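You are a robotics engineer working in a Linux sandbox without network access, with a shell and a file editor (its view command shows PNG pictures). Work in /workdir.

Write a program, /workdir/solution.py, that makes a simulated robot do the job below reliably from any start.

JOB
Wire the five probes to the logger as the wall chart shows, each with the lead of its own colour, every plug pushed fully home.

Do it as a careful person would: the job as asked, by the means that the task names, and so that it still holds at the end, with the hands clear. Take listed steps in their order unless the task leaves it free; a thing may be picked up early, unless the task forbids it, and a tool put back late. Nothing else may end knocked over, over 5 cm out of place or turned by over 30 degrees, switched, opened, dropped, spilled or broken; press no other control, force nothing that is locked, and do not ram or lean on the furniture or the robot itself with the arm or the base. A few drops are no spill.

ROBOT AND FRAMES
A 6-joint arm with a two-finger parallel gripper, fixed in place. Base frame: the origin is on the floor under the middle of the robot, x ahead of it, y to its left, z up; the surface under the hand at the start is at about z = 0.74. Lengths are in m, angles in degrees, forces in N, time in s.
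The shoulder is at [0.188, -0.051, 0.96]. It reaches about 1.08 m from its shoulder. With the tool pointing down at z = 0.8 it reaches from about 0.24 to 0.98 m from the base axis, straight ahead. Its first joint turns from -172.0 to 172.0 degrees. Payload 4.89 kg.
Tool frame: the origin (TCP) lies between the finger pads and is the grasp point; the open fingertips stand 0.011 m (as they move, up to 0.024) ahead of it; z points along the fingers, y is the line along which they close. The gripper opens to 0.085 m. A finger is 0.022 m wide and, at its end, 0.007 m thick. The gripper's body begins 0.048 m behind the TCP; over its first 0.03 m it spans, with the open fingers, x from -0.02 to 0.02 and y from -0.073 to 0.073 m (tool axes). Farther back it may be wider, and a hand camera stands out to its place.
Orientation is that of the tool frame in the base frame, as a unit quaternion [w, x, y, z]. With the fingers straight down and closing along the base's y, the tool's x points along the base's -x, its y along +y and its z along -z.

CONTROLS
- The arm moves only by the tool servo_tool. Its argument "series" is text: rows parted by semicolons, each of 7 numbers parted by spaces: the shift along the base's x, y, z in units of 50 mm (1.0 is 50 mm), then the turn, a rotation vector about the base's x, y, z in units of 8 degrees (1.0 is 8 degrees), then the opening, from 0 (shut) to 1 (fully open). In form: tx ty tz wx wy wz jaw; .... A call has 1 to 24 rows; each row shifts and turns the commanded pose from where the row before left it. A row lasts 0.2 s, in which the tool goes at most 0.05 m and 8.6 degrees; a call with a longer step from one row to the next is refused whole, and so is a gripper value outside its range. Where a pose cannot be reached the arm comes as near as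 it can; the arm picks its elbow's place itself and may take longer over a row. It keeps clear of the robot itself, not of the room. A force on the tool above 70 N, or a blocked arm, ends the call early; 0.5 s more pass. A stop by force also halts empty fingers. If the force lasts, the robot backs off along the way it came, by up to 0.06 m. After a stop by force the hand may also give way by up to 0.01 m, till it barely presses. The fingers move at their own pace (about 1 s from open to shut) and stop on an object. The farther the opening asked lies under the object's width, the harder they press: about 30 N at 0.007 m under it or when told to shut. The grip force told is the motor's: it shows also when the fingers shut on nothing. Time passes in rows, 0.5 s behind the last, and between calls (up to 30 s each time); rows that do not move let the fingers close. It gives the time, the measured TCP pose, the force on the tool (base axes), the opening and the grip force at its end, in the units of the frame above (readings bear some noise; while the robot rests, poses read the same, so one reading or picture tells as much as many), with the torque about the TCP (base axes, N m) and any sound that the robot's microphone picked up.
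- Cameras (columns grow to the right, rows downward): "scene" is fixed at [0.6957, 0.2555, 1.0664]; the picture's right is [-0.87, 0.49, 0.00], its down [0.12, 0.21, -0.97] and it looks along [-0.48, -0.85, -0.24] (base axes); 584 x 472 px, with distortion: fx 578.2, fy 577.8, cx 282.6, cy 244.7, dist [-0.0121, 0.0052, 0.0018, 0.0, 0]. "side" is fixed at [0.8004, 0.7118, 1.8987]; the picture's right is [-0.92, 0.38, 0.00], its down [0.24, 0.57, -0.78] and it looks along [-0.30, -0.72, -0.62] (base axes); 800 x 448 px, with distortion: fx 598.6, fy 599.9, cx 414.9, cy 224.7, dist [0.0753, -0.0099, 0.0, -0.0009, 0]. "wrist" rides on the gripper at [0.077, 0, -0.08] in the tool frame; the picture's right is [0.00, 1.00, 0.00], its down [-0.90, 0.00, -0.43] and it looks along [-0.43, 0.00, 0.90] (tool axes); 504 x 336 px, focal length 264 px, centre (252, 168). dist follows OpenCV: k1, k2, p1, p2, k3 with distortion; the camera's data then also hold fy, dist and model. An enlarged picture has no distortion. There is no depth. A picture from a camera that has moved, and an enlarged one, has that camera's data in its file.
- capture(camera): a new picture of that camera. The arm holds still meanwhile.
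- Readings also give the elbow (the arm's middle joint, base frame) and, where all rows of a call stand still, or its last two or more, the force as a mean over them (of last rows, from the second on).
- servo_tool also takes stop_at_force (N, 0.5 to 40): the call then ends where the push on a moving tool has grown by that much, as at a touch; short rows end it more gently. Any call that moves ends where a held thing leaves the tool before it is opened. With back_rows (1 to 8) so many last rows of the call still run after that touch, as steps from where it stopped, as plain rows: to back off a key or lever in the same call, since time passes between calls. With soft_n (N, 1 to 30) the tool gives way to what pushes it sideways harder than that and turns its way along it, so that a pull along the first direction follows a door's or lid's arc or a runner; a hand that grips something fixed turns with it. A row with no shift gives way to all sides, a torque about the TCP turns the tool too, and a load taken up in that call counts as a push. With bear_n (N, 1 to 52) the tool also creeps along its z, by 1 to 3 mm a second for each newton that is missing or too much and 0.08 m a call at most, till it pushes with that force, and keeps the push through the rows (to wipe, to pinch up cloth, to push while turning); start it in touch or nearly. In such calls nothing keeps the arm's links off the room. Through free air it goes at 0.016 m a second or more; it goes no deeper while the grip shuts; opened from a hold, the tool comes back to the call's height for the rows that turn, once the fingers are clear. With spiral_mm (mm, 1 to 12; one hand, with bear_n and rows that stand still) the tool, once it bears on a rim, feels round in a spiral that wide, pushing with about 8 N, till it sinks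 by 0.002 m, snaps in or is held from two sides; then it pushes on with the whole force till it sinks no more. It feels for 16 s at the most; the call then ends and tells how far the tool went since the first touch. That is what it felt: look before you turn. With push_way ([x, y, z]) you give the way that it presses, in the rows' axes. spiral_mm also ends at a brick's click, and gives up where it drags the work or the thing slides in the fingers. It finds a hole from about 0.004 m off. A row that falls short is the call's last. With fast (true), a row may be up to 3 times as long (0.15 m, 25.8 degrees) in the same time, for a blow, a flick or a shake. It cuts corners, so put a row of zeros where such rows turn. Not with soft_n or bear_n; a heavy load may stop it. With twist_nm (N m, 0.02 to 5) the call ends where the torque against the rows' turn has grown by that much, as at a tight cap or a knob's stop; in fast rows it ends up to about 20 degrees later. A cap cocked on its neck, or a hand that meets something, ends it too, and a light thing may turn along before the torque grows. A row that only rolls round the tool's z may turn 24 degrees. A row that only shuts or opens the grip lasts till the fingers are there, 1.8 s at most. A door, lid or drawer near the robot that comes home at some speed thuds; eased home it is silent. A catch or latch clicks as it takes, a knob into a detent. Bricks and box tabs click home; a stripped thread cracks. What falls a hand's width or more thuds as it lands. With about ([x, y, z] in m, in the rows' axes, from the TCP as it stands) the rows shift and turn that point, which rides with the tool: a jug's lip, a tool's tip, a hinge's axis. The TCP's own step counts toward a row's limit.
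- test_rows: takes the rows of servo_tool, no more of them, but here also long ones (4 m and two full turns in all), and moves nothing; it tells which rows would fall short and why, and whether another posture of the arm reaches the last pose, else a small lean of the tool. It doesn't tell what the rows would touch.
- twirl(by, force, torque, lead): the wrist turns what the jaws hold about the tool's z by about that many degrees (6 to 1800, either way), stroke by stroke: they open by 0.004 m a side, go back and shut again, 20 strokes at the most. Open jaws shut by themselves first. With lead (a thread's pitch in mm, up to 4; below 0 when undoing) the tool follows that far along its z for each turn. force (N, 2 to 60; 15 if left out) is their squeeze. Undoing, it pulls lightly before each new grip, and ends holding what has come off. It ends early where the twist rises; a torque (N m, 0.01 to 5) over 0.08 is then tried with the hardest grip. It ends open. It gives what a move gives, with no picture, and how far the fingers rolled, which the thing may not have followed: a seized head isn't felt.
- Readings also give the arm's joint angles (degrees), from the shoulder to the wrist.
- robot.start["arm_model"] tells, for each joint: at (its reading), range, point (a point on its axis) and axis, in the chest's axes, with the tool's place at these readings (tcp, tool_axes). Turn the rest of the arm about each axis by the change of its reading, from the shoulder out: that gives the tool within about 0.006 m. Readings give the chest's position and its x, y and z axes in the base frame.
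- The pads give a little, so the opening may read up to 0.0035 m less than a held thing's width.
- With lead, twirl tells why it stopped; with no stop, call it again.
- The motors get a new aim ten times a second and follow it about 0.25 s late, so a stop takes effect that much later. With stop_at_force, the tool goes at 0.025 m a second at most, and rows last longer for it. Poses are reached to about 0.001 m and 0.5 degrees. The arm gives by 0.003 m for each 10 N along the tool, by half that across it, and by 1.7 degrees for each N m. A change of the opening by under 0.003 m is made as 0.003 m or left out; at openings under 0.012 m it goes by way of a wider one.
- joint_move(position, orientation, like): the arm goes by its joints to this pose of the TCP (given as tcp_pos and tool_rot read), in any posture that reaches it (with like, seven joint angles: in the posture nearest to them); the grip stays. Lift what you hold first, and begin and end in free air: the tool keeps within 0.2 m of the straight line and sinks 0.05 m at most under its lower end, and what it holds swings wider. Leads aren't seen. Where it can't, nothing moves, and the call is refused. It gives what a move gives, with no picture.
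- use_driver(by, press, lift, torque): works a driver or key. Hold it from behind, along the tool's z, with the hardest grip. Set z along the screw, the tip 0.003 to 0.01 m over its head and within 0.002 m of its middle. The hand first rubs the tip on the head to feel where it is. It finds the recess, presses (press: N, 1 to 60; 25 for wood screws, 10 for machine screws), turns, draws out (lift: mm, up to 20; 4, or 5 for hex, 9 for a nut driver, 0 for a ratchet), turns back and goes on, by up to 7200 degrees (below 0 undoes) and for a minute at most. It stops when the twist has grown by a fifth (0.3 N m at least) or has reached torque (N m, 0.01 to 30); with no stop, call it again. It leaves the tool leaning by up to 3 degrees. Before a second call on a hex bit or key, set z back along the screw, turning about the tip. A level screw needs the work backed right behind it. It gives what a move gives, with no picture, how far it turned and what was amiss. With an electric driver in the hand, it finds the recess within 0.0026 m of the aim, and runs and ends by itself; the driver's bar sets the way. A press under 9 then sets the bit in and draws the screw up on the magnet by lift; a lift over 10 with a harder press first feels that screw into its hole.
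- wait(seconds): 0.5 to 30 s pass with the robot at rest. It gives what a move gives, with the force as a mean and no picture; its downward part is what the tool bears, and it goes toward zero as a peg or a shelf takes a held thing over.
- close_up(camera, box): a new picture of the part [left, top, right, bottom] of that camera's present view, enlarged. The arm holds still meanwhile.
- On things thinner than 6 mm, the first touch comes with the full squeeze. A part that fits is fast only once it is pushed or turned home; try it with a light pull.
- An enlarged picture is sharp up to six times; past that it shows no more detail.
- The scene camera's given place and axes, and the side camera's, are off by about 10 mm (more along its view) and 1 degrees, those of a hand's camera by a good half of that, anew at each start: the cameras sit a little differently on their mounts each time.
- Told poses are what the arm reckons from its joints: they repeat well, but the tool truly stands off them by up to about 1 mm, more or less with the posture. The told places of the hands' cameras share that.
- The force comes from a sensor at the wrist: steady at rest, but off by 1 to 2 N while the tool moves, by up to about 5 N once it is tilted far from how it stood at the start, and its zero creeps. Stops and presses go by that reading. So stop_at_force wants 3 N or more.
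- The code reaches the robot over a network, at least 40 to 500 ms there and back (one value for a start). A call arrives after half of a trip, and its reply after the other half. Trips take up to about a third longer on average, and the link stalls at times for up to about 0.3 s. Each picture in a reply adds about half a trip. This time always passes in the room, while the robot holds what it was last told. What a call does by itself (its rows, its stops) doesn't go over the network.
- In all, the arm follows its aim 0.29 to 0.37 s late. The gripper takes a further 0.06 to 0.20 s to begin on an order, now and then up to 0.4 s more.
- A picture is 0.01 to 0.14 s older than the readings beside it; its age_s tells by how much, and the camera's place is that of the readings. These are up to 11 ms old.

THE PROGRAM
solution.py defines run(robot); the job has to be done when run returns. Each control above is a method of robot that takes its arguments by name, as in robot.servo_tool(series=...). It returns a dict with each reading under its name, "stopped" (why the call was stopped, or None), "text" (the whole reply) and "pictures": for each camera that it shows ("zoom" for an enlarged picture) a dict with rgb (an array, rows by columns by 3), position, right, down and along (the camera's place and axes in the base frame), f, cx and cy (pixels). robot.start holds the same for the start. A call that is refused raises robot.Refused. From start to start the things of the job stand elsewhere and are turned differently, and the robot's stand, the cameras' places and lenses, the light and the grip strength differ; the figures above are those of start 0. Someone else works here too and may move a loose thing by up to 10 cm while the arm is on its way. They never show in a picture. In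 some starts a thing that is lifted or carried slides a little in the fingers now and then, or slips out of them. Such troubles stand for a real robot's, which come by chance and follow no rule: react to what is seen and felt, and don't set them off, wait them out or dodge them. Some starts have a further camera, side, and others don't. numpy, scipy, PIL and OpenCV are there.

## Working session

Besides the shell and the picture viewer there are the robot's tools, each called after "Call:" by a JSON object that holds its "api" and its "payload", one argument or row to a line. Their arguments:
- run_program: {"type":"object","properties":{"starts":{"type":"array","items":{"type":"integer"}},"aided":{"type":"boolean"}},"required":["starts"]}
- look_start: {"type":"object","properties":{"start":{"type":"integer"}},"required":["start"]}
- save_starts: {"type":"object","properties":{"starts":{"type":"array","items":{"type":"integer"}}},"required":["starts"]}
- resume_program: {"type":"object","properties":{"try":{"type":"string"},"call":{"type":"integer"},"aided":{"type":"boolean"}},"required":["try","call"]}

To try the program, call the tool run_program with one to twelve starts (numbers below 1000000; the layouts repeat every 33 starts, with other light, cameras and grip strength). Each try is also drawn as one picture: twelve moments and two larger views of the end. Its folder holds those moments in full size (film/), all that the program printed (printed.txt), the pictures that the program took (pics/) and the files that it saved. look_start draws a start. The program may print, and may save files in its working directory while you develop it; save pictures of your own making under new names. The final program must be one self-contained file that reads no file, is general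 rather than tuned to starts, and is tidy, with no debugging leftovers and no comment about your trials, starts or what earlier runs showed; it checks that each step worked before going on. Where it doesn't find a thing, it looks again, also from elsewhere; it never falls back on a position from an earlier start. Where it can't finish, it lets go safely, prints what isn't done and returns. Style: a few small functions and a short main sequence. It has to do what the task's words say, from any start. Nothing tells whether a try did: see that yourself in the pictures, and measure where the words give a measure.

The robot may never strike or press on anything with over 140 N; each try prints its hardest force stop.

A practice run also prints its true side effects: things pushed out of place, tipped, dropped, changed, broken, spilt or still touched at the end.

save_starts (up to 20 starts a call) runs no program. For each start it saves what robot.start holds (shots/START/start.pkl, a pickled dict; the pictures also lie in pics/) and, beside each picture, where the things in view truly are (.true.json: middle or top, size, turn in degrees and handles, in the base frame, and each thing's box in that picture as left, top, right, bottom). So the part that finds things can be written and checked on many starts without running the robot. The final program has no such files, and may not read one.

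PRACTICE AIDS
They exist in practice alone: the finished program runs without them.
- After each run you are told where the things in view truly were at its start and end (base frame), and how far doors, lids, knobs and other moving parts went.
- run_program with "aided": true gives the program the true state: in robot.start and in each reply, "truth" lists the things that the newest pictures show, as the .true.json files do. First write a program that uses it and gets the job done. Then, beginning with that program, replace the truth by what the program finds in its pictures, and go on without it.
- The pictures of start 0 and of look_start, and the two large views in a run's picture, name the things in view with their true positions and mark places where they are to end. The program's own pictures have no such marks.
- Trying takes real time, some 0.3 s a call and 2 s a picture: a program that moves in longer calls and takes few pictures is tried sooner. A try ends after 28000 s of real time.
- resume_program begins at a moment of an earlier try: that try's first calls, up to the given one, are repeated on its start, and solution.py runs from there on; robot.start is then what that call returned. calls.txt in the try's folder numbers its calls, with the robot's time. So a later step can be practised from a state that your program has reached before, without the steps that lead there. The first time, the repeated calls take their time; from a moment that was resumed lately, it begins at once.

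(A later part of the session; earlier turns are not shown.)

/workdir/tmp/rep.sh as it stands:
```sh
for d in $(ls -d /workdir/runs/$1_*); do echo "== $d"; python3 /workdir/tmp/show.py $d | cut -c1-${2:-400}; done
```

View /workdir/tmp/a.png

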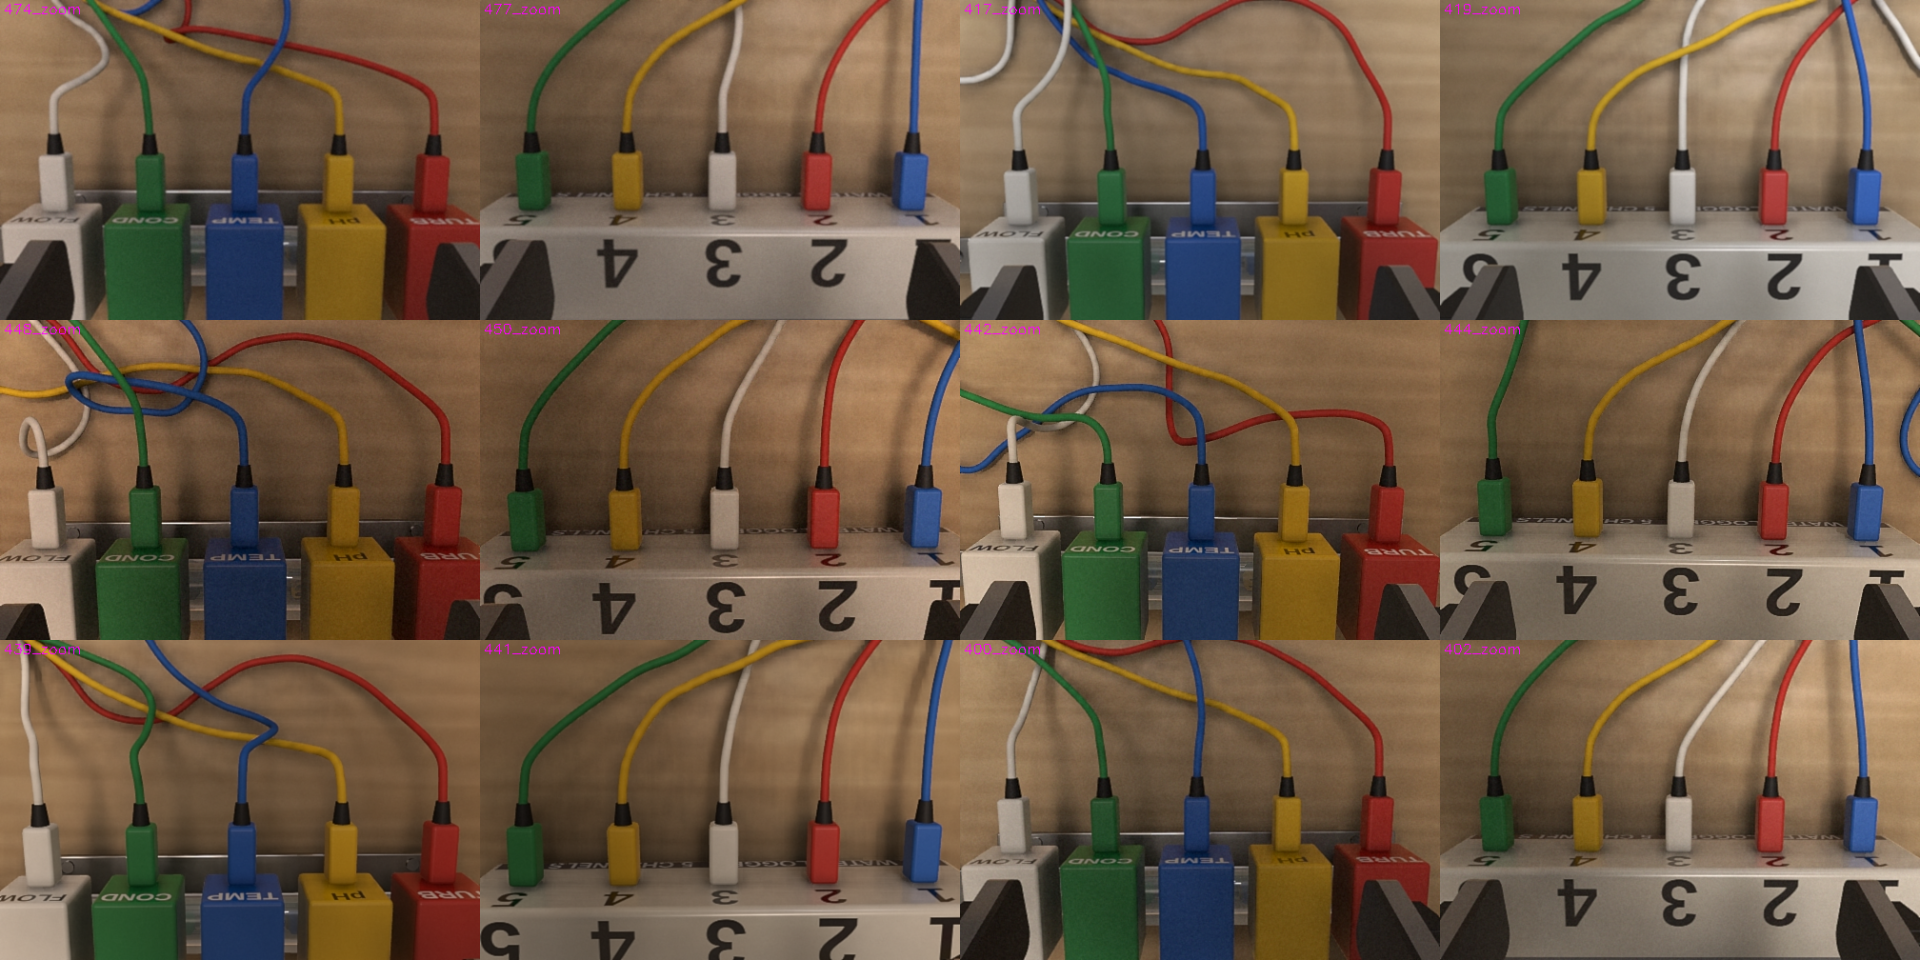

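Call:
{"api": "run_program", "payload": {
  "starts": [70,45,79,48,49,51,52,86,55,56,57,58]
}}

```text
start 70: the program ran to its end; ended at 1243 s after 563 calls; force stops 0; side effects: none; picture: runs/043_start70/film.png
truly, at the start (base frame, m): red lead middle [0.151, -0.657, 0.744]; red plug middle [0.027, -0.768, 0.746], turned -56.0 degrees; red plug middle [0.04, -0.708, 0.746], turned 24.0 degrees; yellow lead middle [0.164, -0.616, 0.745]; yellow plug middle [0.183, -0.448, 0.747], turned -108.0 degrees; yellow plug middle [0.21, -0.506, 0.747], turned -99.0 degrees; blue lead middle [0.443, -0.366, 0.743]; blue plug middle [0.318, -0.254, 0.746], turned 128.0 degrees; blue plug middle [0.376, -0.272, 0.746], turned 100.0 degrees; green lead middle [-0.055, -0.853, 0.743]; green plug middle [-0.145, -0.713, 0.746], turned 133.0 degrees; green plug middle [-0.09, -0.735, 0.746], turned 99.0 degrees; white lead middle [0.206, -0.511, 0.743]; white plug middle [0.323, -0.391, 0.746], turned 85.0 degrees; white plug middle [0.312, -0.451, 0.746], turned 126.0 degrees
truly, at the end (base frame, m): red lead middle [0.224, -0.585, 0.772]; red plug middle [0.172, -0.722, 0.774], turned 45.0 degrees; red plug middle [0.409, -0.485, 0.801], turned -128.0 degrees; yellow lead middle [0.196, -0.596, 0.758]; yellow plug middle [0.377, -0.517, 0.801], turned 115.0 degrees; yellow plug middle [0.108, -0.788, 0.774], turned -98.0 degrees; blue lead middle [0.226, -0.554, 0.763]; blue plug middle [0.205, -0.69, 0.774], turned 58.0 degrees; blue plug middle [0.345, -0.55, 0.801], turned -137.0 degrees; green lead middle [0.129, -0.619, 0.77]; green plug middle [0.313, -0.583, 0.801], turned -144.0 degrees; green plug middle [0.075, -0.82, 0.774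], turned -140.0 degrees; white lead middle [0.119, -0.626, 0.765]; white plug middle [0.28, -0.615, 0.801], turned 45.0 degrees; white plug middle [0.14, -0.755, 0.774], turned -142.0 degrees
All ten plugs are home.

start 45: the program ran to its end; ended at 831 s after 355 calls; force stops 0; side effects: none; picture: runs/043_start45/film.png
truly, at the start (base frame, m): red lead middle [0.244, -0.729, 0.743]; red plug middle [0.126, -0.848, 0.746], turned -149.0 degrees; red plug middle [0.136, -0.788, 0.746], turned -138.0 degrees; yellow lead middle [0.076, -0.575, 0.743]; yellow plug middle [0.215, -0.483, 0.746], turned -19.0 degrees; yellow plug middle [0.193, -0.539, 0.746], turned 15.0 degrees; blue lead middle [0.52, -0.397, 0.743]; blue plug middle [0.391, -0.289, 0.746], turned 130.0 degrees; blue plug middle [0.449, -0.307, 0.746], turned 97.0 degrees; green lead middle [0.075, -0.857, 0.743]; green plug middle [-0.055, -0.759, 0.746], turned 155.0 degrees; green plug middle [0.005, -0.751, 0.746], turned 125.0 degrees; white lead middle [0.323, -0.517, 0.743]; white plug middle [0.425, -0.386, 0.746], turned 62.0 degrees; white plug middle [0.422, -0.446, 0.746], turned 28.0 degrees
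truly, at the end (base frame, m): red lead middle [0.346, -0.59, 0.755]; red plug middle [0.279, -0.758, 0.774], turned 2.0 degrees; red plug middle [0.516, -0.52, 0.801], turned -159.0 degrees; yellow lead middle [0.293, -0.619, 0.758]; yellow plug middle [0.484, -0.553, 0.801], turned -160.0 degrees; yellow plug middle [0.214, -0.823, 0.774], turned 58.0 degrees; blue lead middle [0.319, -0.59, 0.778]; blue plug middle [0.311, -0.725, 0.774], turned -135.0 degrees; blue plug middle [0.451, -0.585, 0.801], turned 135.0 degrees; green lead middle [0.228, -0.66, 0.758]; green plug middle [0.418, -0.618, 0.801], turned 175.0 degrees; green plug middle [0.181, -0.856, 0.774], turned 50.0 degrees; white lead middle [0.287, -0.633, 0.757]; white plug middle [0.246, -0.791, 0.774], turned 21.0 degrees; white plug middle [0.386, -0.65, 0.801], turned 112.0 degrees
All ten plugs are home.

start 79: the program ran to its end; ended at 1112 s after 531 calls; force stops 1, the hardest at 70 N; side effects: none; picture: runs/043_start79/film.png
truly, at the start (base frame, m): red lead middle [0.174, -0.614, 0.746]; red plug middle [0.055, -0.731, 0.747], turned 41.0 degrees; red plug middle [0.064, -0.669, 0.747], turned 35.0 degrees; yellow lead middle [0.167, -0.61, 0.744]; yellow plug middle [0.202, -0.445, 0.746], turned 49.0 degrees; yellow plug middle [0.227, -0.506, 0.747], turned -106.0 degrees; blue lead middle [0.53, -0.407, 0.743]; blue plug middle [0.383, -0.325, 0.746], turned 141.0 degrees; blue plug middle [0.443, -0.331, 0.746], turned 110.0 degrees; green lead middle [0.108, -0.674, 0.744]; green plug middle [-0.06, -0.671, 0.746], turned -142.0 degrees; green plug middle [-0.006, -0.637, 0.746], turned -81.0 degrees; white lead middle [0.284, -0.536,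 0.743]; white plug middle [0.353, -0.389, 0.746], turned 174.0 degrees; white plug middle [0.367, -0.439, 0.746], turned 47.0 degrees
truly, at the end (base frame, m): red lead middle [0.3, -0.538, 0.754]; red plug middle [0.481, -0.485, 0.801], turned 45.0 degrees; red plug middle [0.243, -0.722, 0.774], turned -23.0 degrees; yellow lead middle [0.257, -0.592, 0.759]; yellow plug middle [0.448, -0.518, 0.801], turned -133.0 degrees; yellow plug middle [0.178, -0.788, 0.774], turned -135.0 degrees; blue lead middle [0.281, -0.577, 0.761]; blue plug middle [0.276, -0.69, 0.774], turned 73.0 degrees; blue plug middle [0.416, -0.55, 0.801], turned -6.0 degrees; green lead middle [0.225, -0.641, 0.763]; green plug middle [0.146, -0.82, 0.774], turned 35.0 degrees; green plug middle [0.383, -0.583, 0.801], turned 22.0 degrees; white lead middle [0.175, -0.623, 0.76]; white plug middle [0.351, -0.615, 0.801], turned 5.0 degrees; white plug middle [0.211, -0.755, 0.774], turned -84.0 degrees
All ten plugs are home.

start 48: the program ran to its end; ended at 866 s after 403 calls; force stops 0; side effects: none; picture: runs/043_start48/film.png
truly, at the start (base frame, m): red lead middle [0.241, -0.736, 0.744]; red plug middle [0.099, -0.822, 0.746], turned 46.0 degrees; red plug middle [0.125, -0.768, 0.746], turned -145.0 degrees; yellow lead middle [0.072, -0.577, 0.743]; yellow plug middle [0.196, -0.465, 0.746], turned 14.0 degrees; yellow plug middle [0.183, -0.524, 0.746], turned 55.0 degrees; blue lead middle [0.558, -0.443, 0.743]; blue plug middle [0.45, -0.315, 0.746], turned 125.0 degrees; blue plug middle [0.509, -0.33, 0.746], turned 97.0 degrees; green lead middle [0.062, -0.935, 0.743]; green plug middle [-0.085, -0.857, 0.746], turned 163.0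 degrees; green plug middle [-0.026, -0.849, 0.746], turned 128.0 degrees; white lead middle [0.304, -0.603, 0.743]; white plug middle [0.35, -0.443, 0.746], turned 83.0 degrees; white plug middle [0.37, -0.5, 0.746], turned 53.0 degrees
truly, at the end (base frame, m): red lead middle [0.324, -0.561, 0.755]; red plug middle [0.516, -0.52, 0.801], turned -4.0 degrees; red plug middle [0.279, -0.758, 0.774], turned -78.0 degrees; yellow lead middle [0.292, -0.628, 0.759]; yellow plug middle [0.483, -0.553, 0.801], turned -133.0 degrees; yellow plug middle [0.214, -0.823, 0.774], turned 57.0 degrees; blue lead middle [0.325, -0.583, 0.762]; blue plug middle [0.311, -0.725, 0.774], turned -113.0 degrees; blue plug middle [0.451, -0.585, 0.801], turned 168.0 degrees; green lead middle [0.238, -0.672, 0.775]; green plug middle [0.181, -0.856, 0.774], turned -135.0 degrees; green plug middle [0.419, -0.618, 0.801], turned 47.0 degrees; white lead middle [0.223, -0.636, 0.755]; white plug middle [0.386, -0.65, 0.801], turned 30.0 degrees; white plug middle [0.246, -0.791, 0.774], turned 25.0 degrees
All ten plugs are home.

start 49: the program ran to its end; ended at 818 s after 351 calls; force stops 0; side effects: none; picture: runs/043_start49/film.png
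truly, at the start (base frame, m): red lead middle [0.211, -0.52, 0.743]; red plug middle [0.141, -0.671, 0.747], turned 59.0 degrees; red plug middle [0.13, -0.612, 0.746], turned -112.0 degrees; yellow lead middle [0.241, -0.497, 0.743]; yellow plug middle [0.29, -0.339, 0.747], turned -114.0 degrees; yellow plug middle [0.309, -0.395, 0.746], turned 78.0 degrees; blue lead middle [0.643, -0.323, 0.743]; blue plug middle [0.527, -0.224, 0.746], turned -171.0 degrees; blue plug middle [0.586, -0.212, 0.746], turned -118.0 degrees; green lead middle [0.148, -0.868, 0.743]; green plug middle [0.064, -0.759, 0.746], turned 177.0 degrees; green plug middle [0.121, -0.778, 0.746], turned 53.0 degrees; white lead middle [0.315, -0.478, 0.743]; white plug middle [0.423, -0.352, 0.746], turned 40.0 degrees; white plug middle [0.399, -0.408, 0.746], turned -39.0 degrees
truly, at the end (base frame, m): red lead middle [0.345, -0.43, 0.754]; red plug middle [0.279, -0.617, 0.774], turned -22.0 degrees; red plug middle [0.516, -0.379, 0.801], turned -152.0 degrees; yellow lead middle [0.3, -0.49, 0.764]; yellow plug middle [0.484, -0.412, 0.801], turned 45.0 degrees; yellow plug middle [0.214, -0.682, 0.774], turned 45.0 degrees; blue lead middle [0.333, -0.427, 0.757]; blue plug middle [0.311, -0.584, 0.774], turned -159.0 degrees; blue plug middle [0.451, -0.444, 0.801], turned -152.0 degrees; green lead middle [0.228, -0.524, 0.757]; green plug middle [0.419, -0.477, 0.801], turned -123.0 degrees; green plug middle [0.181, -0.714, 0.774], turned 67.0 degrees; white lead middle [0.225, -0.506, 0.754]; white plug middle [0.386, -0.509, 0.801], turned -129.0 degrees; white plug middle [0.246, -0.649, 0.774], turned 29.0 degrees
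All ten plugs are home.

start 51: the program ran to its end; ended at 937 s after 516 calls; force stops 0; side effects: none; picture: runs/043_start51/film.png
truly, at the start (base frame, m): red lead middle [0.211, -0.575, 0.743]; red plug middle [0.085, -0.684, 0.746], turned -150.0 degrees; red plug middle [0.118, -0.633, 0.746], turned -179.0 degrees; yellow lead middle [0.04, -0.469, 0.743]; yellow plug middle [0.202, -0.428, 0.746], turned 6.0 degrees; yellow plug middle [0.163, -0.474, 0.746], turned 28.0 degrees; blue lead middle [0.538, -0.197, 0.743]; blue plug middle [0.372, -0.177, 0.746], turned -166.0 degrees; blue plug middle [0.425, -0.148, 0.746], turned -174.0 degrees; green lead middle [0.006, -0.687, 0.743]; green plug middle [-0.125, -0.59, 0.746], turned 155.0 degrees; green plug middle [-0.065, -0.582, 0.746], turned 126.0 degrees; white lead middle [0.224, -0.374, 0.744]; white plug middle [0.328, -0.244, 0.746], turned 107.0 degrees; white plug middle [0.321, -0.304, 0.746], turned 101.0 degrees
truly, at the end (base frame, m): red lead middle [0.275, -0.453, 0.766]; red plug middle [0.208, -0.617, 0.774], turned -147.0 degrees; red plug middle [0.445, -0.379, 0.801], turned 41.0 degrees; yellow lead middle [0.222, -0.485, 0.775]; yellow plug middle [0.143, -0.682, 0.774], turned -133.0 degrees; yellow plug middle [0.413, -0.412, 0.801], turned -135.0 degrees; blue lead middle [0.224, -0.464, 0.761]; blue plug middle [0.24, -0.584, 0.774], turned 59.0 degrees; blue plug middle [0.38, -0.444, 0.801], turned -143.0 degrees; green lead middle [0.164, -0.515, 0.757]; green plug middle [0.348, -0.477, 0.801], turned 36.0 degrees; green plug middle [0.11, -0.714, 0.774], turned 41.0 degrees; white lead middle [0.203, -0.495, 0.76]; white plug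 middle [0.175, -0.649, 0.774], turned -157.0 degrees; white plug middle [0.315, -0.509, 0.801], turned 53.0 degrees
All ten plugs are home.

start 52: the program ran to its end; ended at 854 s after 362 calls; force stops 0; side effects: none; picture: runs/043_start52/film.png
truly, at the start (base frame, m): red lead middle [0.279, -0.532, 0.746]; red plug middle [0.185, -0.61, 0.746], turned 121.0 degrees; red plug middle [0.217, -0.559, 0.746], turned 166.0 degrees; yellow lead middle [0.181, -0.527, 0.743]; yellow plug middle [0.265, -0.387, 0.746], turned 58.0 degrees; yellow plug middle [0.278, -0.446, 0.746], turned -11.0 degrees; blue lead middle [0.748, -0.204, 0.738]; blue plug middle [0.582, -0.189, 0.746], turned -122.0 degrees; blue plug middle [0.634, -0.159, 0.746], turned -53.0 degrees; green lead middle [0.106, -0.651, 0.743]; green plug middle [-0.053, -0.617, 0.746], turned 174.0 degrees; green plug middle [-0.002, -0.585, 0.746], turned 154.0 degrees; white lead middle [0.383, -0.394, 0.743]; white plug middle [0.421, -0.231, 0.746], turned 88.0 degrees; white plug middle [0.444, -0.287, 0.746], turned 58.0 degrees; clipboard middle [-0.071, -0.877, 0.749], turned -131.0 degrees
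truly, at the end (base frame, m): red lead middle [0.373, -0.402, 0.76]; red plug middle [0.551, -0.344, 0.801], turned -119.0 degrees; red plug middle [0.314, -0.581, 0.774], turned 33.0 degrees; yellow lead middle [0.322, -0.446, 0.763]; yellow plug middle [0.519, -0.376, 0.801], turned -133.0 degrees; yellow plug middle [0.249, -0.646, 0.774], turned 39.0 degrees; blue lead middle [0.345, -0.423, 0.763]; blue plug middle [0.346, -0.549, 0.774], turned 30.0 degrees; blue plug middle [0.486, -0.409, 0.801], turned -113.0 degrees; green lead middle [0.266, -0.479, 0.759]; green plug middle [0.454, -0.441, 0.801], turned -125.0 degrees; green plug middle [0.216, -0.679, 0.774], turned 1.0 degrees; white lead middle [0.255, -0.461, 0.755]; white plug middle [0.421, -0.474, 0.801], turned 64.0 degrees; white plug middle [0.281, -0.614, 0.774], turned -76.0 degrees
All ten plugs are home.

start 86: the program ran to its end; ended at 838 s after 344 calls; force stops 0; side effects: none; picture: runs/043_start86/film.png
truly, at the start (base frame, m): red lead middle [0.164, -0.64, 0.746]; red plug middle [0.046, -0.751, 0.746], turned 96.0 degrees; red plug middle [0.052, -0.691, 0.746], turned -145.0 degrees; yellow lead middle [0.133, -0.666, 0.743]; yellow plug middle [0.151, -0.5, 0.746], turned 56.0 degrees; yellow plug middle [0.18, -0.553, 0.746], turned 82.0 degrees; blue lead middle [0.347, -0.464, 0.743]; blue plug middle [0.311, -0.303, 0.746], turned -96.0 degrees; blue plug middle [0.357, -0.34, 0.746], turned 94.0 degrees; green lead middle [0.06, -0.859, 0.743]; green plug middle [-0.085, -0.786, 0.746], turned 166.0 degrees; green plug middle [-0.028, -0.768, 0.746], turned 136.0 degrees; white lead middle [0.301, -0.488, 0.744]; white plug middle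 [0.415, -0.366, 0.747], turned -142.0 degrees; white plug middle [0.406, -0.428, 0.747], turned -138.0 degrees
truly, at the end (base frame, m): red lead middle [0.287, -0.526, 0.758]; red plug middle [0.481, -0.485, 0.801], turned -134.0 degrees; red plug middle [0.243, -0.723, 0.774], turned -126.0 degrees; yellow lead middle [0.252, -0.591, 0.761]; yellow plug middle [0.448, -0.518, 0.801], turned -131.0 degrees; yellow plug middle [0.178, -0.788, 0.774], turned -121.0 degrees; blue lead middle [0.277, -0.571, 0.764]; blue plug middle [0.416, -0.55, 0.801], turned 33.0 degrees; blue plug middle [0.276, -0.69, 0.774], turned -126.0 degrees; green lead middle [0.192, -0.621, 0.763]; green plug middle [0.383, -0.582, 0.801], turned 45.0 degrees; green plug middle [0.146, -0.82, 0.774], turned -74.0 degrees; white lead middle [0.212, -0.588, 0.754]; white plug middle [0.351, -0.615, 0.801], turned -152.0 degrees; white plug middle [0.211, -0.755, 0.774], turned -78.0 degrees
All ten plugs are home.

start 55: the program ran to its end; ended at 936 s after 387 calls; force stops 0; side effects: none; picture: runs/043_start55/film.png
truly, at the start (base frame, m): red lead middle [0.236, -0.632, 0.743]; red plug middle [0.09, -0.713, 0.746], turned -165.0 degrees; red plug middle [0.116, -0.659, 0.746], turned -154.0 degrees; yellow lead middle [0.181, -0.486, 0.743]; yellow plug middle [0.342, -0.442, 0.746], turned -12.0 degrees; yellow plug middle [0.303, -0.489, 0.746], turned 29.0 degrees; blue lead middle [0.667, -0.291, 0.743]; blue plug middle [0.537, -0.187, 0.746], turned 136.0 degrees; blue plug middle [0.597, -0.19, 0.746], turned 108.0 degrees; green lead middle [0.087, -0.813, 0.743]; green plug middle [-0.046, -0.712, 0.746], turned 153.0 degrees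; green plug middle [0.014, -0.714, 0.746], turned 118.0 degrees; white lead middle [0.424, -0.45, 0.743]; white plug middle [0.555, -0.344, 0.746], turned 36.0 degrees; white plug middle [0.531, -0.399, 0.746], turned 5.0 degrees
truly, at the end (base frame, m): red lead middle [0.354, -0.462, 0.759]; red plug middle [0.551, -0.414, 0.801], turned -127.0 degrees; red plug middle [0.314, -0.652, 0.774], turned 37.0 degrees; yellow lead middle [0.321, -0.517, 0.764]; yellow plug middle [0.519, -0.447, 0.801], turned -130.0 degrees; yellow plug middle [0.249, -0.717, 0.774], turned 39.0 degrees; blue lead middle [0.32, -0.463, 0.759]; blue plug middle [0.486, -0.479, 0.801], turned -121.0 degrees; blue plug middle [0.347, -0.619, 0.774], turned -154.0 degrees; green lead middle [0.264, -0.55, 0.761]; green plug middle [0.454, -0.512, 0.801], turned 20.0 degrees; green plug middle [0.216, -0.75, 0.774], turned 27.0 degrees; white lead middle [0.261, -0.526, 0.761]; white plug middle [0.421, -0.544, 0.801], turned 26.0 degrees; white plug middle [0.281, -0.684, 0.774], turned 19.0 degrees
All ten plugs are home.

start 56: the program ran to its end; ended at 791 s after 348 calls; force stops 0; side effects: none; picture: runs/043_start56/film.png
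truly, at the start (base frame, m): red lead middle [0.155, -0.666, 0.743]; red plug middle [0.001, -0.73, 0.746], turned -176.0 degrees; red plug middle [0.033, -0.679, 0.746], turned -158.0 degrees; yellow lead middle [0.055, -0.488, 0.743]; yellow plug middle [0.211, -0.429, 0.746], turned -10.0 degrees; yellow plug middle [0.177, -0.479, 0.746], turned 31.0 degrees; blue lead middle [0.551, -0.396, 0.743]; blue plug middle [0.498, -0.237, 0.746], turned 103.0 degrees; blue plug middle [0.546, -0.273, 0.746], turned 75.0 degrees; green lead middle [0.002, -0.812, 0.743]; green plug middle [-0.109, -0.707, 0.746], turned 172.0 degrees; green plug middle [-0.05, -0.694, 0.746], turned 66.0 degrees; white lead middle [0.223, -0.524, 0.743]; white plug middle [0.347, -0.412, 0.746], turned 52.0 degrees; white plug middle [0.334, -0.471, 0.746], turned 18.0 degrees; clipboard middle [-0.177, -0.983, 0.749], turned -131.0 degrees
truly, at the end (base frame, m): red lead middle [0.267, -0.503, 0.754]; red plug middle [0.208, -0.687, 0.774], turned 30.0 degrees; red plug middle [0.445, -0.45, 0.801], turned -109.0 degrees; yellow lead middle [0.23, -0.554, 0.761]; yellow plug middle [0.413, -0.482, 0.801], turned -116.0 degrees; yellow plug middle [0.143, -0.752, 0.774], turned 32.0 degrees; blue lead middle [0.25, -0.494, 0.758]; blue plug middle [0.38, -0.515, 0.801], turned -135.0 degrees; blue plug middle [0.24, -0.655, 0.774], turned 1.0 degrees; green lead middle [0.166, -0.583, 0.758]; green plug middle [0.348, -0.547, 0.801], turned -38.0 degrees; green plug middle [0.11, -0.785, 0.774], turned 28.0 degrees; white lead middle [0.212, -0.572, 0.757]; white plug middle [0.175, -0.72, 0.774], turned 18.0 degrees; white plug middle [0.315, -0.58, 0.801], turned 33.0 degrees
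All ten plugs are home.

start 57: the program ran to its end; ended at 1558 s after 730 calls; force stops 1, the hardest at 258 N; side effects: none; picture: runs/043_start57/film.png
truly, at the start (base frame, m): red lead middle [0.302, -0.601, 0.743]; red plug middle [0.189, -0.725, 0.746], turned -141.0 degrees; red plug middle [0.208, -0.668, 0.746], turned -155.0 degrees; yellow lead middle [0.08, -0.478, 0.742]; yellow plug middle [0.21, -0.373, 0.746], turned -30.0 degrees; yellow plug middle [0.193, -0.431, 0.746], turned -45.0 degrees; blue lead middle [0.575, -0.273, 0.744]; blue plug middle [0.432, -0.186, 0.746], turned -41.0 degrees; blue plug middle [0.493, -0.185, 0.746], turned 138.0 degrees; green lead middle [0.178, -0.805, 0.743]; green plug middle [0.056, -0.723, 0.746], turned -170.0 degrees; green plug middle [0.11, -0.697, 0.746], turned 136.0 degrees; white lead middle [0.355, -0.354, 0.743]; white plug middle [0.466, -0.229, 0.746], turned -163.0 degrees; white plug middle [0.459, -0.289, 0.746], turned 30.0 degrees
truly, at the end (base frame, m): red lead middle [0.375, -0.484, 0.771]; red plug middle [0.314, -0.652, 0.774], turned -150.0 degrees; red plug middle [0.551, -0.414, 0.801], turned -130.0 degrees; yellow lead middle [0.333, -0.519, 0.757]; yellow plug middle [0.249, -0.717, 0.774], turned 15.0 degrees; yellow plug middle [0.519, -0.447, 0.801], turned -134.0 degrees; blue lead middle [0.342, -0.511, 0.788]; blue plug middle [0.346, -0.619, 0.774], turned -119.0 degrees; blue plug middle [0.486, -0.479, 0.801], turned -133.0 degrees; green lead middle [0.28, -0.549, 0.757]; green plug middle [0.454, -0.512, 0.801], turned -133.0 degrees; green plug middle [0.216, -0.75, 0.774], turned 20.0 degrees; white lead middle [0.289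, -0.509, 0.775]; white plug middle [0.281, -0.685, 0.774], turned -135.0 degrees; white plug middle [0.421, -0.544, 0.801], turned 44.0 degrees
All ten plugs are home.

start 58: the program ran to its end; ended at 847 s after 427 calls; force stops 0; side effects: none; picture: runs/043_start58/film.png
truly, at the start (base frame, m): red lead middle [0.14, -0.501, 0.743]; red plug middle [0.095, -0.66, 0.746], turned -42.0 degrees; red plug middle [0.078, -0.606, 0.746], turned -178.0 degrees; yellow lead middle [0.226, -0.425, 0.744]; yellow plug middle [0.316, -0.285, 0.747], turned -128.0 degrees; yellow plug middle [0.317, -0.344, 0.746], turned 26.0 degrees; blue lead middle [0.528, -0.201, 0.743]; blue plug middle [0.374, -0.137, 0.746], turned 152.0 degrees; blue plug middle [0.433, -0.124, 0.746], turned 124.0 degrees; green lead middle [0.101, -0.829, 0.743]; green plug middle [-0.014, -0.739, 0.746], turned -157.0 degrees; green plug middle [0.046, -0.74, 0.746], turned 41.0 degrees; white lead middle [0.25, -0.302, 0.743]; white plug middle [0.408, -0.245, 0.746], turned 3.0 degrees; white plug middle [0.372, -0.295, 0.746], turned 10.0 degrees
truly, at the end (base frame, m): red lead middle [0.299, -0.403, 0.762]; red plug middle [0.481, -0.344, 0.801], turned 45.0 degrees; red plug middle [0.243, -0.581, 0.774], turned 91.0 degrees; yellow lead middle [0.267, -0.462, 0.757]; yellow plug middle [0.178, -0.646, 0.774], turned 49.0 degrees; yellow plug middle [0.448, -0.376, 0.801], turned -132.0 degrees; blue lead middle [0.264, -0.409, 0.76]; blue plug middle [0.276, -0.549, 0.774], turned 139.0 degrees; blue plug middle [0.416, -0.409, 0.801], turned -142.0 degrees; green lead middle [0.196, -0.48, 0.77]; green plug middle [0.383, -0.441, 0.801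], turned -133.0 degrees; green plug middle [0.146, -0.679, 0.774], turned -65.0 degrees; white lead middle [0.191, -0.468, 0.766]; white plug middle [0.351, -0.474, 0.801], turned -133.0 degrees; white plug middle [0.211, -0.614, 0.774], turned 97.0 degrees
All ten plugs are home.
```

```bash
cd /workdir; sh tmp/rep.sh 043 700; python3 tmp/show.py runs/042_start42 5 7
```

```text
== /workdir/runs/043_start45
OK 0:r 1:r 2:w 3:w 4:y 5:y 6:g 7:g 8:b 9:b
outs 10 -0.2 0.0 0.89 []
All ten plugs are home.
== /workdir/runs/043_start48
0 !move 2 None 
3 SCAN 189  | PICK w(0.002 -0.145 86 s0.88 c0.44) 0 | closer [w(0.002 -0.145 87 s0.92 c0.45)] | PICK w(-0.004 -0.127 109 s0.88 c0.48) 0 | closer [w(-0.004 -0.129 111 s0.93 c0.43)] | PICK w~(0.061 -0.150 -85 s0.73 c0.01) 0 | closer [w~(0.061 -0.150 -90 s0.91)] | grip 220 0.0028 [0.2 -0.7 7.] 0.9 | set down [0.039 -0.224 0.024] [-0.059 0.004 0.]
4 SCAN 251  | PICK w(-0.016 -0.231 111 s0.87) 0 | closer [w(-0.016 -0.231 112 s0.95)] | grip 268 0.0132 [-0.5 -0.1 0.5] 0.2 | hoist [0.3 -0.2 0.] | spiral 2 [-0.1 10.3 0.6] sank None | push False -20.6 [0.9 -3.8 1.2] -0.9 | grip 349 0.008 [-2.5 3.4 0.9] -0.2 | push True -38.6 [0.9 -3.3 2.] -2.7
10 SCAN 733  | PICK g(0.523 -0.160 -168 s0.90) 0 | closer [g(0.523 -0.163 -168 s0.95 c0.01)] | grip 752 0.0132 [-0.4 0.4 0.1] 0.6 | hoist [0.3 -0.2 0.] | !move 764 None [-0.052 -0.066 -0.111] [0.3 -0.6 0.1] | !move 765 None [-0.120 -0.132 -0.354] [-0.7 -1.2 0.1] | !move 766 None [-0.109 -0.176 -0.346] [-0.1 -1.6 -0.1] | !move 768 None [-0.099 -0.157 -0.204] [-0.6 -1.2 0.2] | spiral 2 [-0.0 10.1 0.0] sank None | push True -16.5 [0.9 -4.3 2.2] -1.7
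OK 1:r 2:r 5:w 6:y 7:y 8:b 9:b 11:g
outs 10 -0.4 0.0 0.84 []
All ten plugs are home.
== /workdir/runs/043_start49
OK 0:r 1:r 2:w 3:w 4:y 5:y 6:g 7:g 8:b 9:b
outs 10 -0.4 0.2 0.81 []
All ten plugs are home.
== /workdir/runs/043_start51
4 SCAN 316  | PICK y(0.117 -0.151 54 s0.77 c0.14) 0 | closer [y(0.116 -0.150 54 s0.92 c0.14)] | PICK y(0.177 -0.146 54 s0.83 c0.20) 0 | closer [y(0.177 -0.145 50 s0.89 c0.15)] | PICK y~(0.159 -0.182 55 s1.00) 0 | closer [y~(0.156 -0.179 50 s1.00 c0.01)] | !move 333 r3F [-0. -0. 0.000] [0.2 1.1 0.7] | grip 334 0.0027 [0.5 1.3 0.5] 0.7 | set down [0.159 -0.228 0.024] [-0.039 0.028 0.] | !move 347 r7F [-0.000 -0.000 -0.000] [0.5 1.3 0.9]
5 SCAN 359  | PICK g(0.460 -0.264 -169 s0.88) 30 | closer [g(0.460 -0.266 -170 s0.90)] | grip 378 0.0128 [-0.3 0.6 -0.4] -0.5 | hoist [0.3 -0.18 0.] | !move 389 None [-0.067 0.000 -0.111] [1.7 -0.1 -0.8] | spiral 2 [-0.5 13.5 -0.2] sank None | push True -17.4 [-2.0 -1.0 -0.2] 18.3
7 SCAN 506  | PICK None None | PICK y(0.178 -0.147 42 s0.72 c0.65) 0 | closer [y(0.178 -0.145 36 s0.79 c0.69)] | !move 520 r3F [-0.000 -0.000 0.012] [-0.5 -0.3 2.6]
8 SCAN 531  | PICK None None | PICK y(0.178 -0.147 43 s0.73 c0.70) 0 | closer [y(0.178 -0.145 36 s0.81 c0.79)] | !move 545 r3F [0.000 0.000 0.012] [-0.3 0. 4.]
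11 SCAN 713  | PICK y(0.178 -0.148 44 s0.58 c0.81) 0 | closer [y(0.177 -0.148 45 s0.73 c0.74)] | !move 724 r3F [0.000 -0.000 0.012] [-0.4 0.2 1.9]
12 SCAN 736  | PICK y~(0.214 -0.189 45 s0.67 c0.27) 0 | closer [y~(0.220 -0.195 45 s0.99 c0.14)] | grip 753 0.0032 [0.1 3.2 6.] 0.7 | set down [0.141 -0.266 0.024] [-0.041 0.046 0.]
13 SCAN 783  | PICK y(0.101 -0.213 36 s0.88) 0 | closer [y(0.100 -0.212 36 s0.90)] | grip 796 0.0128 [-0.3 0.3 -1.] 0.6 | hoist [0.28 -0.22 0.] | spiral 2 [-0.3 9.2 2.4] sank None | push False -18.2 [-0.7 1.2 -1.2] -1.9 | grip 869 0.0084 [0.5 1. 0.1] -0.4 | push True -37.3 [-2.2 -3.6 2.5] -2.4
OK 0:r 1:r 2:w 3:w 6:g 9:b 10:b 14:y
outs 10 -0.4 -0.2 0.82 []
All ten plugs are home.
== /workdir/runs/043_start52
OK 0:r 1:r 2:w 3:w 4:y 5:y 6:g 7:g 8:b 9:b
outs 10 -0.2 0.4 0.92 []
All ten plugs are home.
== /workdir/runs/043_start55
4 SCAN 388  | PICK y(0.094 -0.128 42 s0.84 c0.17) 0 | closer [y(0.093 -0.128 41 s0.90 c0.26)] | PICK y(0.138 -0.136 54 s0.59 c0.16) 0 | closer [y(0.138 -0.136 52 s0.75 c0.43)] | PICK y~(0.115 -0.152 45 s0.48 c0.26) 0 | closer [y~(0.149 -0.187 45 s0.61 c0.29)] | !move 412 r3F [-0.000 0.000 0.004] [0.6 -0.3 2.4] | grip 414 0.0 [0.3 0.1 0.5] 4.8
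OK 0:w 1:w 2:r 3:r 5:y 6:y 7:g 8:g 9:b 10:b
outs 10 -0.6 -0.2 0.89 []
All ten plugs are home.
== /workdir/runs/043_start56
5 SCAN 434  | PICK y(0.280 -0.195 -98 s0.83) 0 | closer [y(0.280 -0.195 -99 s0.88)] | grip 451 0.0132 [0.9 0. -0.2] 0.2 | spiral 2 [-0.0 10.1 0.5] sank None | push True -9.9 [-1.6 -3.4 0.] -0.8 | !move 480 r2F [0.000 0. -0.015] [-0.3 1.2 1.2]
OK 0:r 1:r 2:w 3:w 4:y 6:g 7:g 8:b 9:b
outs 10 -0.4 0.2 0.84 []
All ten plugs are home.
== /workdir/runs/043_start57
2 SCAN 175  | PICK g(0.476 -0.143 -151 s0.90) 0 | closer [g(0.476 -0.144 -151 s0.96)] | grip 191 0.0132 [-0.1 0.3 0.9] 0.3 | hoist [0.3 -0.2 0.] | spiral 2 [0.3 4.1 -2.0] sank None | spiral 9 [-0.0 1.9 0.0] sank None | set down [-0.02 -0.14 0.029] [0. 0. 0.] | !move 275 r7F [-0.000 -0.000 0.001] [-0.4 0.7 1.7]
4 SCAN 388  | PICK w(0.365 -0.223 -102 s0.88) 0 | closer [w(0.366 -0.222 -100 s0.97)] | grip 403 0.0127 [-0.8 0.4 1.] -0.2 | spiral 2 [-0.1 9.4 1.4] sank None | push False -20.8 [0.8 1.5 -1.3] -1.0 | grip 443 0.0127 [-0.5 0.3 0.3] 0.4
5 SCAN 456  | PICK None None | grip 474 0.0127 [-0.8 0.1 0.5] -0.4 | unplug True [-0.3 -0.3 0.3] pop | hoist [0.35 -0.2 0.] | !move 502 r8F [-0.000 -0.000 -0.107] [-3.2 1.8 -1.2] | spiral 2 [0.2 10.5 -0.2] sank None | push True -15.8 [-0.5 -4.0 3.8] -1.8
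6 SCAN 541  | PICK None None
7 SCAN 550  | PICK None None
9 SCAN 656  | PICK None None
11 SCAN 724  | PICK None None
13 SCAN 820  | PICK None None
15 SCAN 883  | PICK None None
17 SCAN 990  | PICK None None
19 SCAN 1053  | PICK None None
20 SCAN 1061  | PICK w~(0.295 -0.070 -5 s0.47 c0.26) 0 | closer [w~(0.285 -0.064 -10 s0.74 c0.20)] | grip 1077 0.002 [-0.4 0.4 9.7] 0.8 | set down [0.336 -0.198 0.024] [0.013 0.058 0.] | !move 1079 r2F [0.017 -0.007 -0.096] [1.5 -1.2 -1.9] | !move 1081 r1F [0.109 -0.028 -0.094] [3.9 -3.7 -2.3] | !move 1082 r1F [0.123 -0.052 -0.017] [-0.3 0.4 0.6]
21 SCAN 1095  | PICK w(0.293 -0.027 17 s0.88 c0.14) 30 -13 | closer [w(0.295 -0.024 16 s0.94 c0.20)] | grip 1110 0.0132 [-1. -0.5 -0.1] 0.2 | spiral 2 [0.1 12.2 2.1] sank None | push False -22.5 [0.0 -3.1 1.4] 9.5 | grip 1144 0.0127 [-0.2 -0.2 0.4] -0.0
22 SCAN 1155  | PICK None None
23 SCAN 1163  | grip 1181 0.0132 [-2.4 -1.6 0.5] 0.8 | unplug True [-0.1 0.1 0.6] pop | hoist [0.29 -0.2 0.] | !move 1209 r9F [-0.000 -0.001 -0.105] [-2.7 1.9 -2.] | spiral 2 [0.1 9.1 0.8] sank None | push True -16.5 [0.6 -4.5 3.3] -2.7
24 SCAN 1252  | PICK None None
25 SCAN 1260  | PICK None None
26 SCAN 1269  | PICK w~(0.275 -0.076 -45 s0.77 c0.35) 0 | closer [w~(0.282 -0.076 -35 s0.71 c0.36)] | !move 1282 r3F [-0. -0.000 0.005] [0.1 -0.3 2.5] | grip 1284 0.0025 [-0.2 -1.3 2.1] 4.3 | set down [0.335 -0.209 0.024] [0.014 0.069 0.] | !move 1286 r2F [0.018 -0.008 -0.106] [1.7 -2.2 -0.8] | !move 1287 r1F [0.109 -0.023 -0.103] [5. -4.8 -6.8] | !move 1288 r1F [0.126 -0.051 -0.012] [-0.3 0. 0.8] | !move 1290 r4F [0. -0.000 0.002] [-0.1 -0.7 2.2]
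27 SCAN 1302  | PICK None None
28 SCAN 1311  | PICK None None
29 SCAN 1320  | grip 1336 0.0132 [0. 1. 0.9] 0.2 | unplug True [-0.5 -0.2 0.4] pop | hoist [0.29 -0.2 0.] | !move 1352 r7F [0.003 -0.003 -0.108] [1.1 -0.2 -0.7] | spiral 2 [0.3 9.6 0.3] sank None | push True -16.4 [-0.0 -3.0 2.8] -2.1
30 SCAN 1385  | PICK None None
31 SCAN 1394  | PICK None None
32 SCAN 1403  | PICK w~(0.097 -0.167 -80 s0.84 c0.23) 0 | closer [w~(0.096 -0.168 -90 s0.90 c0.17)] | !move 1416 r3F [-0.000 0.000 0.001] [-0.1 0.4 1.] | grip 1417 0.0027 [0.2 0.4 0.8] 1.1 | set down [0.205 -0.253 0.024] [0.185 0.133 0.] | !move 1429 r14F [0.005 -0.000 -0.056] [1.3 -0.8 -2.4] | !move 1431 r2F [0.127 0.116 -0.052] [2.8 -1.4 -5.4]
33 SCAN 1459  | PICK w(0.169 -0.149 139 s0.68 c0.34) 0 | closer [w(0.162 -0.155 137 s0.48 c0.38)] | grip 1477 0.0 [-1.6 1.8 0.9] 6.4
OK 0:r 1:r 3:w 8:g 10:g 12:y 14:y 16:b 18:b 34:w
outs 10 -0.2 0.8 0.97 []
All ten plugs are home.
== /workdir/runs/043_start58
0 SCAN 31  | PICK y(0.025 -0.126 100 s0.84) 0 | closer [y(0.024 -0.128 100 s0.95 c0.10)] | PICK y(-0.017 -0.169 99 s0.86 c0.10) 0 | closer [y(-0.018 -0.171 99 s0.92 c0.12)] | PICK y~(0.084 -0.116 -80 s1.00) 0 | closer [y~(0.081 -0.116 -80 s0.90 c0.06)] | !move 53 r3F [-0.000 0.000 0.001] [-0.3 0.1 0.4] | grip 54 0.0032 [0. -0.1 0.3] 1.7 | set down [0.096 -0.110 0.024] [-0.056 -0.009 0.]
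3 SCAN 224  | PICK r(0.309 -0.097 -68 s0.87 c0.32) 0 | closer [r(0.315 -0.097 -68 s0.89 c0.47)] | PICK r(0.264 -0.130 -76 s0.90 c0.59) 0 | closer [r(0.267 -0.130 -76 s0.94 c0.52)] | PICK r~(0.173 -0.150 -70 s1.00) 0 | closer [r~(0.176 -0.149 -70 s1.00)] | !move 240 r3F [-0.000 0.000 0.001] [-0.1 -0.5 0.1] | grip 242 0.0035 [-0.3 -0.2 -0.1] 1.2 | set down [0.207 -0.192 0.024] [0.132 0.052 0.]
OK 1:y 2:y 4:r 5:r 6:w 7:w 8:g 9:g 10:b 11:b
outs 10 -0.8 -0.4 0.86 []
All ten plugs are home.
== /workdir/runs/043_start70
3 SCAN 349  | PICK y(0.088 -0.139 88 s0.83 c0.38) 0 | closer [y(0.085 -0.140 89 s0.92 c0.37)] | grip 365 0.0132 [-1. -0.1 0.8] -0.1 | !move 386 r1F [-0.001 0.001 -0.000] [-2.5 2.5 0.8] | spiral 2 [-0.0 3.0 -3.2] sank None | spiral 9 [0.0 0.5 -0.2] sank None | set down [0.34 -0.12 0.029] [0. 0. 0.]
4 SCAN 425  | PICK y(0.342 -0.108 -26 s0.64 c0.05) 0 | closer [y(0.340 -0.106 -21 s0.68 c0.15)] | grip 443 0.0184 [0.2 -0.9 1.] 0.6 | spiral 2 [0.8 4.0 5.6] None | spiral 9 [0.4 5.9 6.0] None | spiral -4 [2.1 1.2 5.6] None | set down [0.33 -0.12 0.029] [0. 0. 0.]
5 SCAN 541  | grip 556 0.0132 [-0.2 -0.2 0.5] 0.4 | unplug True [0.3 -0.5 0.2] pop | hoist [0.27 -0.2 0.] | spiral 2 [0.0 9.5 0.5] sank None | push True -11.7 [0.2 -4.4 3.4] -2.2
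6 SCAN 640  | PICK y(0.174 -0.111 7 s0.44 c0.20) 0 | closer [y(0.172 -0.108 -1 s0.55 c0.35)] | grip 655 0.0128 [-0.8 -0.4 0.3] 0.0 | !move 662 r2F [0.064 0.111 -0.000] [2.7 4. -1.] | set down [0.24 -0.14 0.029] [0. 0. 0.] | !move 665 r2F [0.032 0.001 0.036] [5.5 3.8 -0.9] | !move 666 r1F [0.031 0.001 0.031] [5.1 3.5 -0.8] | !move 670 r13F [0.001 0.001 0.001] [7. 4.4 1.1]
7 SCAN 681  | PICK y(0.214 -0.116 -53 s0.72 c0.29) 0 | closer [y(0.211 -0.111 -35 s0.69 c0.40)] | grip 698 0.0128 [7.3 -0.5 11.9] 1.0 | !move 700 None [-0.003 0.001 -0.004] [-0.6 -0.1 -0.6] | spiral 2 [1.9 9.1 6.9] None | push False -10.0 [-0.1 -4.0 2.2] 0.2 | grip 752 0.0 [-0.3 0.2 0.4] -0.6
13 SCAN 1106  | PICK g(0.464 -0.240 162 s0.89) 10 | closer [g(0.462 -0.242 161 s0.93)] | grip 1123 0.0128 [-0.1 -0.2 0.7] 0.4 | hoist [0.3 -0.2 0.] | !move 1134 None [-0.053 -0.009 -0.096] [1.1 0. -0.6] | spiral 2 [-0.0 11.0 -0.6] sank None | push True -11.5 [-0.4 -4.8 3.1] -3.1
OK 0:r 1:r 2:y 8:w 9:y 10:w 11:b 12:b 14:g
outs 10 -0.8 0.4 0.86 []
All ten plugs are home.
== /workdir/runs/043_start79
2 SCAN 188  | PICK r(0.346 -0.140 -94 s0.85 c0.15) 0 | closer [r(0.348 -0.140 -93 s0.95 c0.16)] | PICK r(0.304 -0.167 -98 s0.88 c0.19) 0 | closer [r(0.304 -0.167 -98 s0.96 c0.18)] | PICK r~(0.229 -0.161 -90 s0.63 c0.16) 0 | closer [r~(0.198 -0.127 -90 s0.91 c0.24)] | grip 212 0.0032 [-0.7 1.4 7.5] 0.6 | set down [0.231 -0.106 0.024] [0.148 -0.013 0.] | !move 238 r7F [0.000 0.000 0.004] [-0.2 0.2 2.6]
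5 SCAN 402  | PICK g(0.314 -0.229 -166 s0.88 c0.13) 0 | closer [g(0.313 -0.230 -169 s0.94 c0.08)] | !move 416 r3F [-0.000 -0.000 0.008] [0.1 0.5 1.5]
6 SCAN 431  | PICK g(0.341 -0.228 -149 s0.87 c0.18) 0 | closer [g(0.340 -0.228 -151 s0.89 c0.09)] | PICK g(0.314 -0.230 -166 s0.89 c0.12) 0 | closer [g(0.314 -0.230 -168 s0.93 c0.13)] | PICK g~(0.320 -0.187 25 s0.49 c0.39) 0 | closer [g~(0.307 -0.188 5 s0.46 c0.28)] | !move 456 r3F [-0.000 0.000 0.004] [0.2 1.1 2.4] | grip 458 0.0032 [-1. -0.9 2.5] 4.1 | set down [0.312 -0.198 0.024] [0.007 -0.041 0.]
7 SCAN 482  | PICK y(0.097 -0.233 120 s0.91) 0 | closer [y(0.097 -0.233 120 s0.95)] | grip 498 0.0127 [0.4 -0.2 0.6] -0.6 | hoist [0.26 -0.24 0.] | spiral 2 [-0.0 8.9 0.0] sank None | push True -11.4 [-0.2 -5.7 0.5] -1.2 | !move 561 r2F [0.000 0. -0.001] [-1.5 1.7 -0.9]
8 SCAN 570  | PICK y(0.186 -0.219 64 s0.51 c0.51) 0 | closer [y(0.181 -0.216 69 s0.46 c0.58)] | !move 582 r3F [-0.000 0.000 0.008] [-0.4 -0.1 1.2]
9 SCAN 594  | PICK y(0.186 -0.212 69 s0.70 c0.78) 0 | closer [y(0.185 -0.211 68 s0.66 c0.76)] | !move 606 r3F [0.000 -0.000 0.004] [-0.1 0. 3.5] | grip 608 0.0137 [0.2 2.1 6.2] 6.6 | set down [0.34 -0.12 0.029] [0. 0. 0.]
10 SCAN 640  | grip 657 0.0131 [1.5 1.8 -0.3] -0.9 | unplug True [0.3 -0.4 -0.4] pop | hoist [0.27 -0.24 0.] | spiral 2 [-0.2 9.4 -0.8] sank None | push True -11.5 [2.7 -4.5 2.6] -3.0
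OK 0:w 1:w 3:r 4:r 11:y 12:g 13:g 14:b 15:b
outs 10 0.0 0.4 0.89 []
All ten plugs are home.
== /workdir/runs/043_start86
OK 0:w 1:w 2:b 3:b 4:y 5:y 6:r 7:r 8:g 9:g
outs 10 -0.4 0.0 0.92 []
All ten plugs are home.
5 SCAN 319 [y(0.139 -0.268 119 s0.88), y(0.159 -0.211 119 s0.88 c0.13), b(-0.188 -0.220 -161 s0.86), b(-0.134 -0.249 -160 s0.82), g(0.552 -0.056 165 s0.87), g(0.526 -0.001 164 s0.80 c0.13)] | PICK y(0.139 -0.268 119 s0.88) 10 | closer [y(0.139 -0.269 122 s0.90)] | grip 338 0.0132 [0.5 -0.5 0.9] 0.4 | hoist [0.28 -0.2 0.] | spiral 2 [0.7 11.0 0.4] sank None | push True -12.9 [1.4 -4.7 1.8] 6.1
6 SCAN 412 [y(0.267 -0.204 -93 s0.90), b(-0.188 -0.220 -161 s0.85), b(-0.134 -0.249 -160 s0.80), g(0.552 -0.056 165 s0.89), g(0.526 -0.001 164 s0.81 c0.12)] | PICK y(0.267 -0.204 -93 s0.90) 0 | closer [y(0.268 -0.204 -90 s0.92)] | !move 421 None [0.000 -0. 0.037] [0.2 -0.3 -0.1] | !move 426 None [0.045 0.125 -0.123] [0. 0.1 -0.6]
7 SCAN 432 [y(0.268 -0.204 -93 s0.93), b(-0.188 -0.220 -161 s0.85), b(-0.134 -0.249 -160 s0.81), g(0.556 -0.054 174 s0.64 c0.44), g(0.530 0.002 174 s0.55 c0.44)] | PICK y(0.268 -0.204 -93 s0.93) 0 | closer [y(0.269 -0.203 -91 s0.88)] | grip 445 0.0132 [-0.3 -0.6 0.5] -0.1 | spiral 2 [0.4 10.8 0.7] sank None | push True -15.4 [1.1 -3.3 2.6] 8.8
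OK
outs 10 -0.2 0.4 0.87 []
All ten plugs are home.
```

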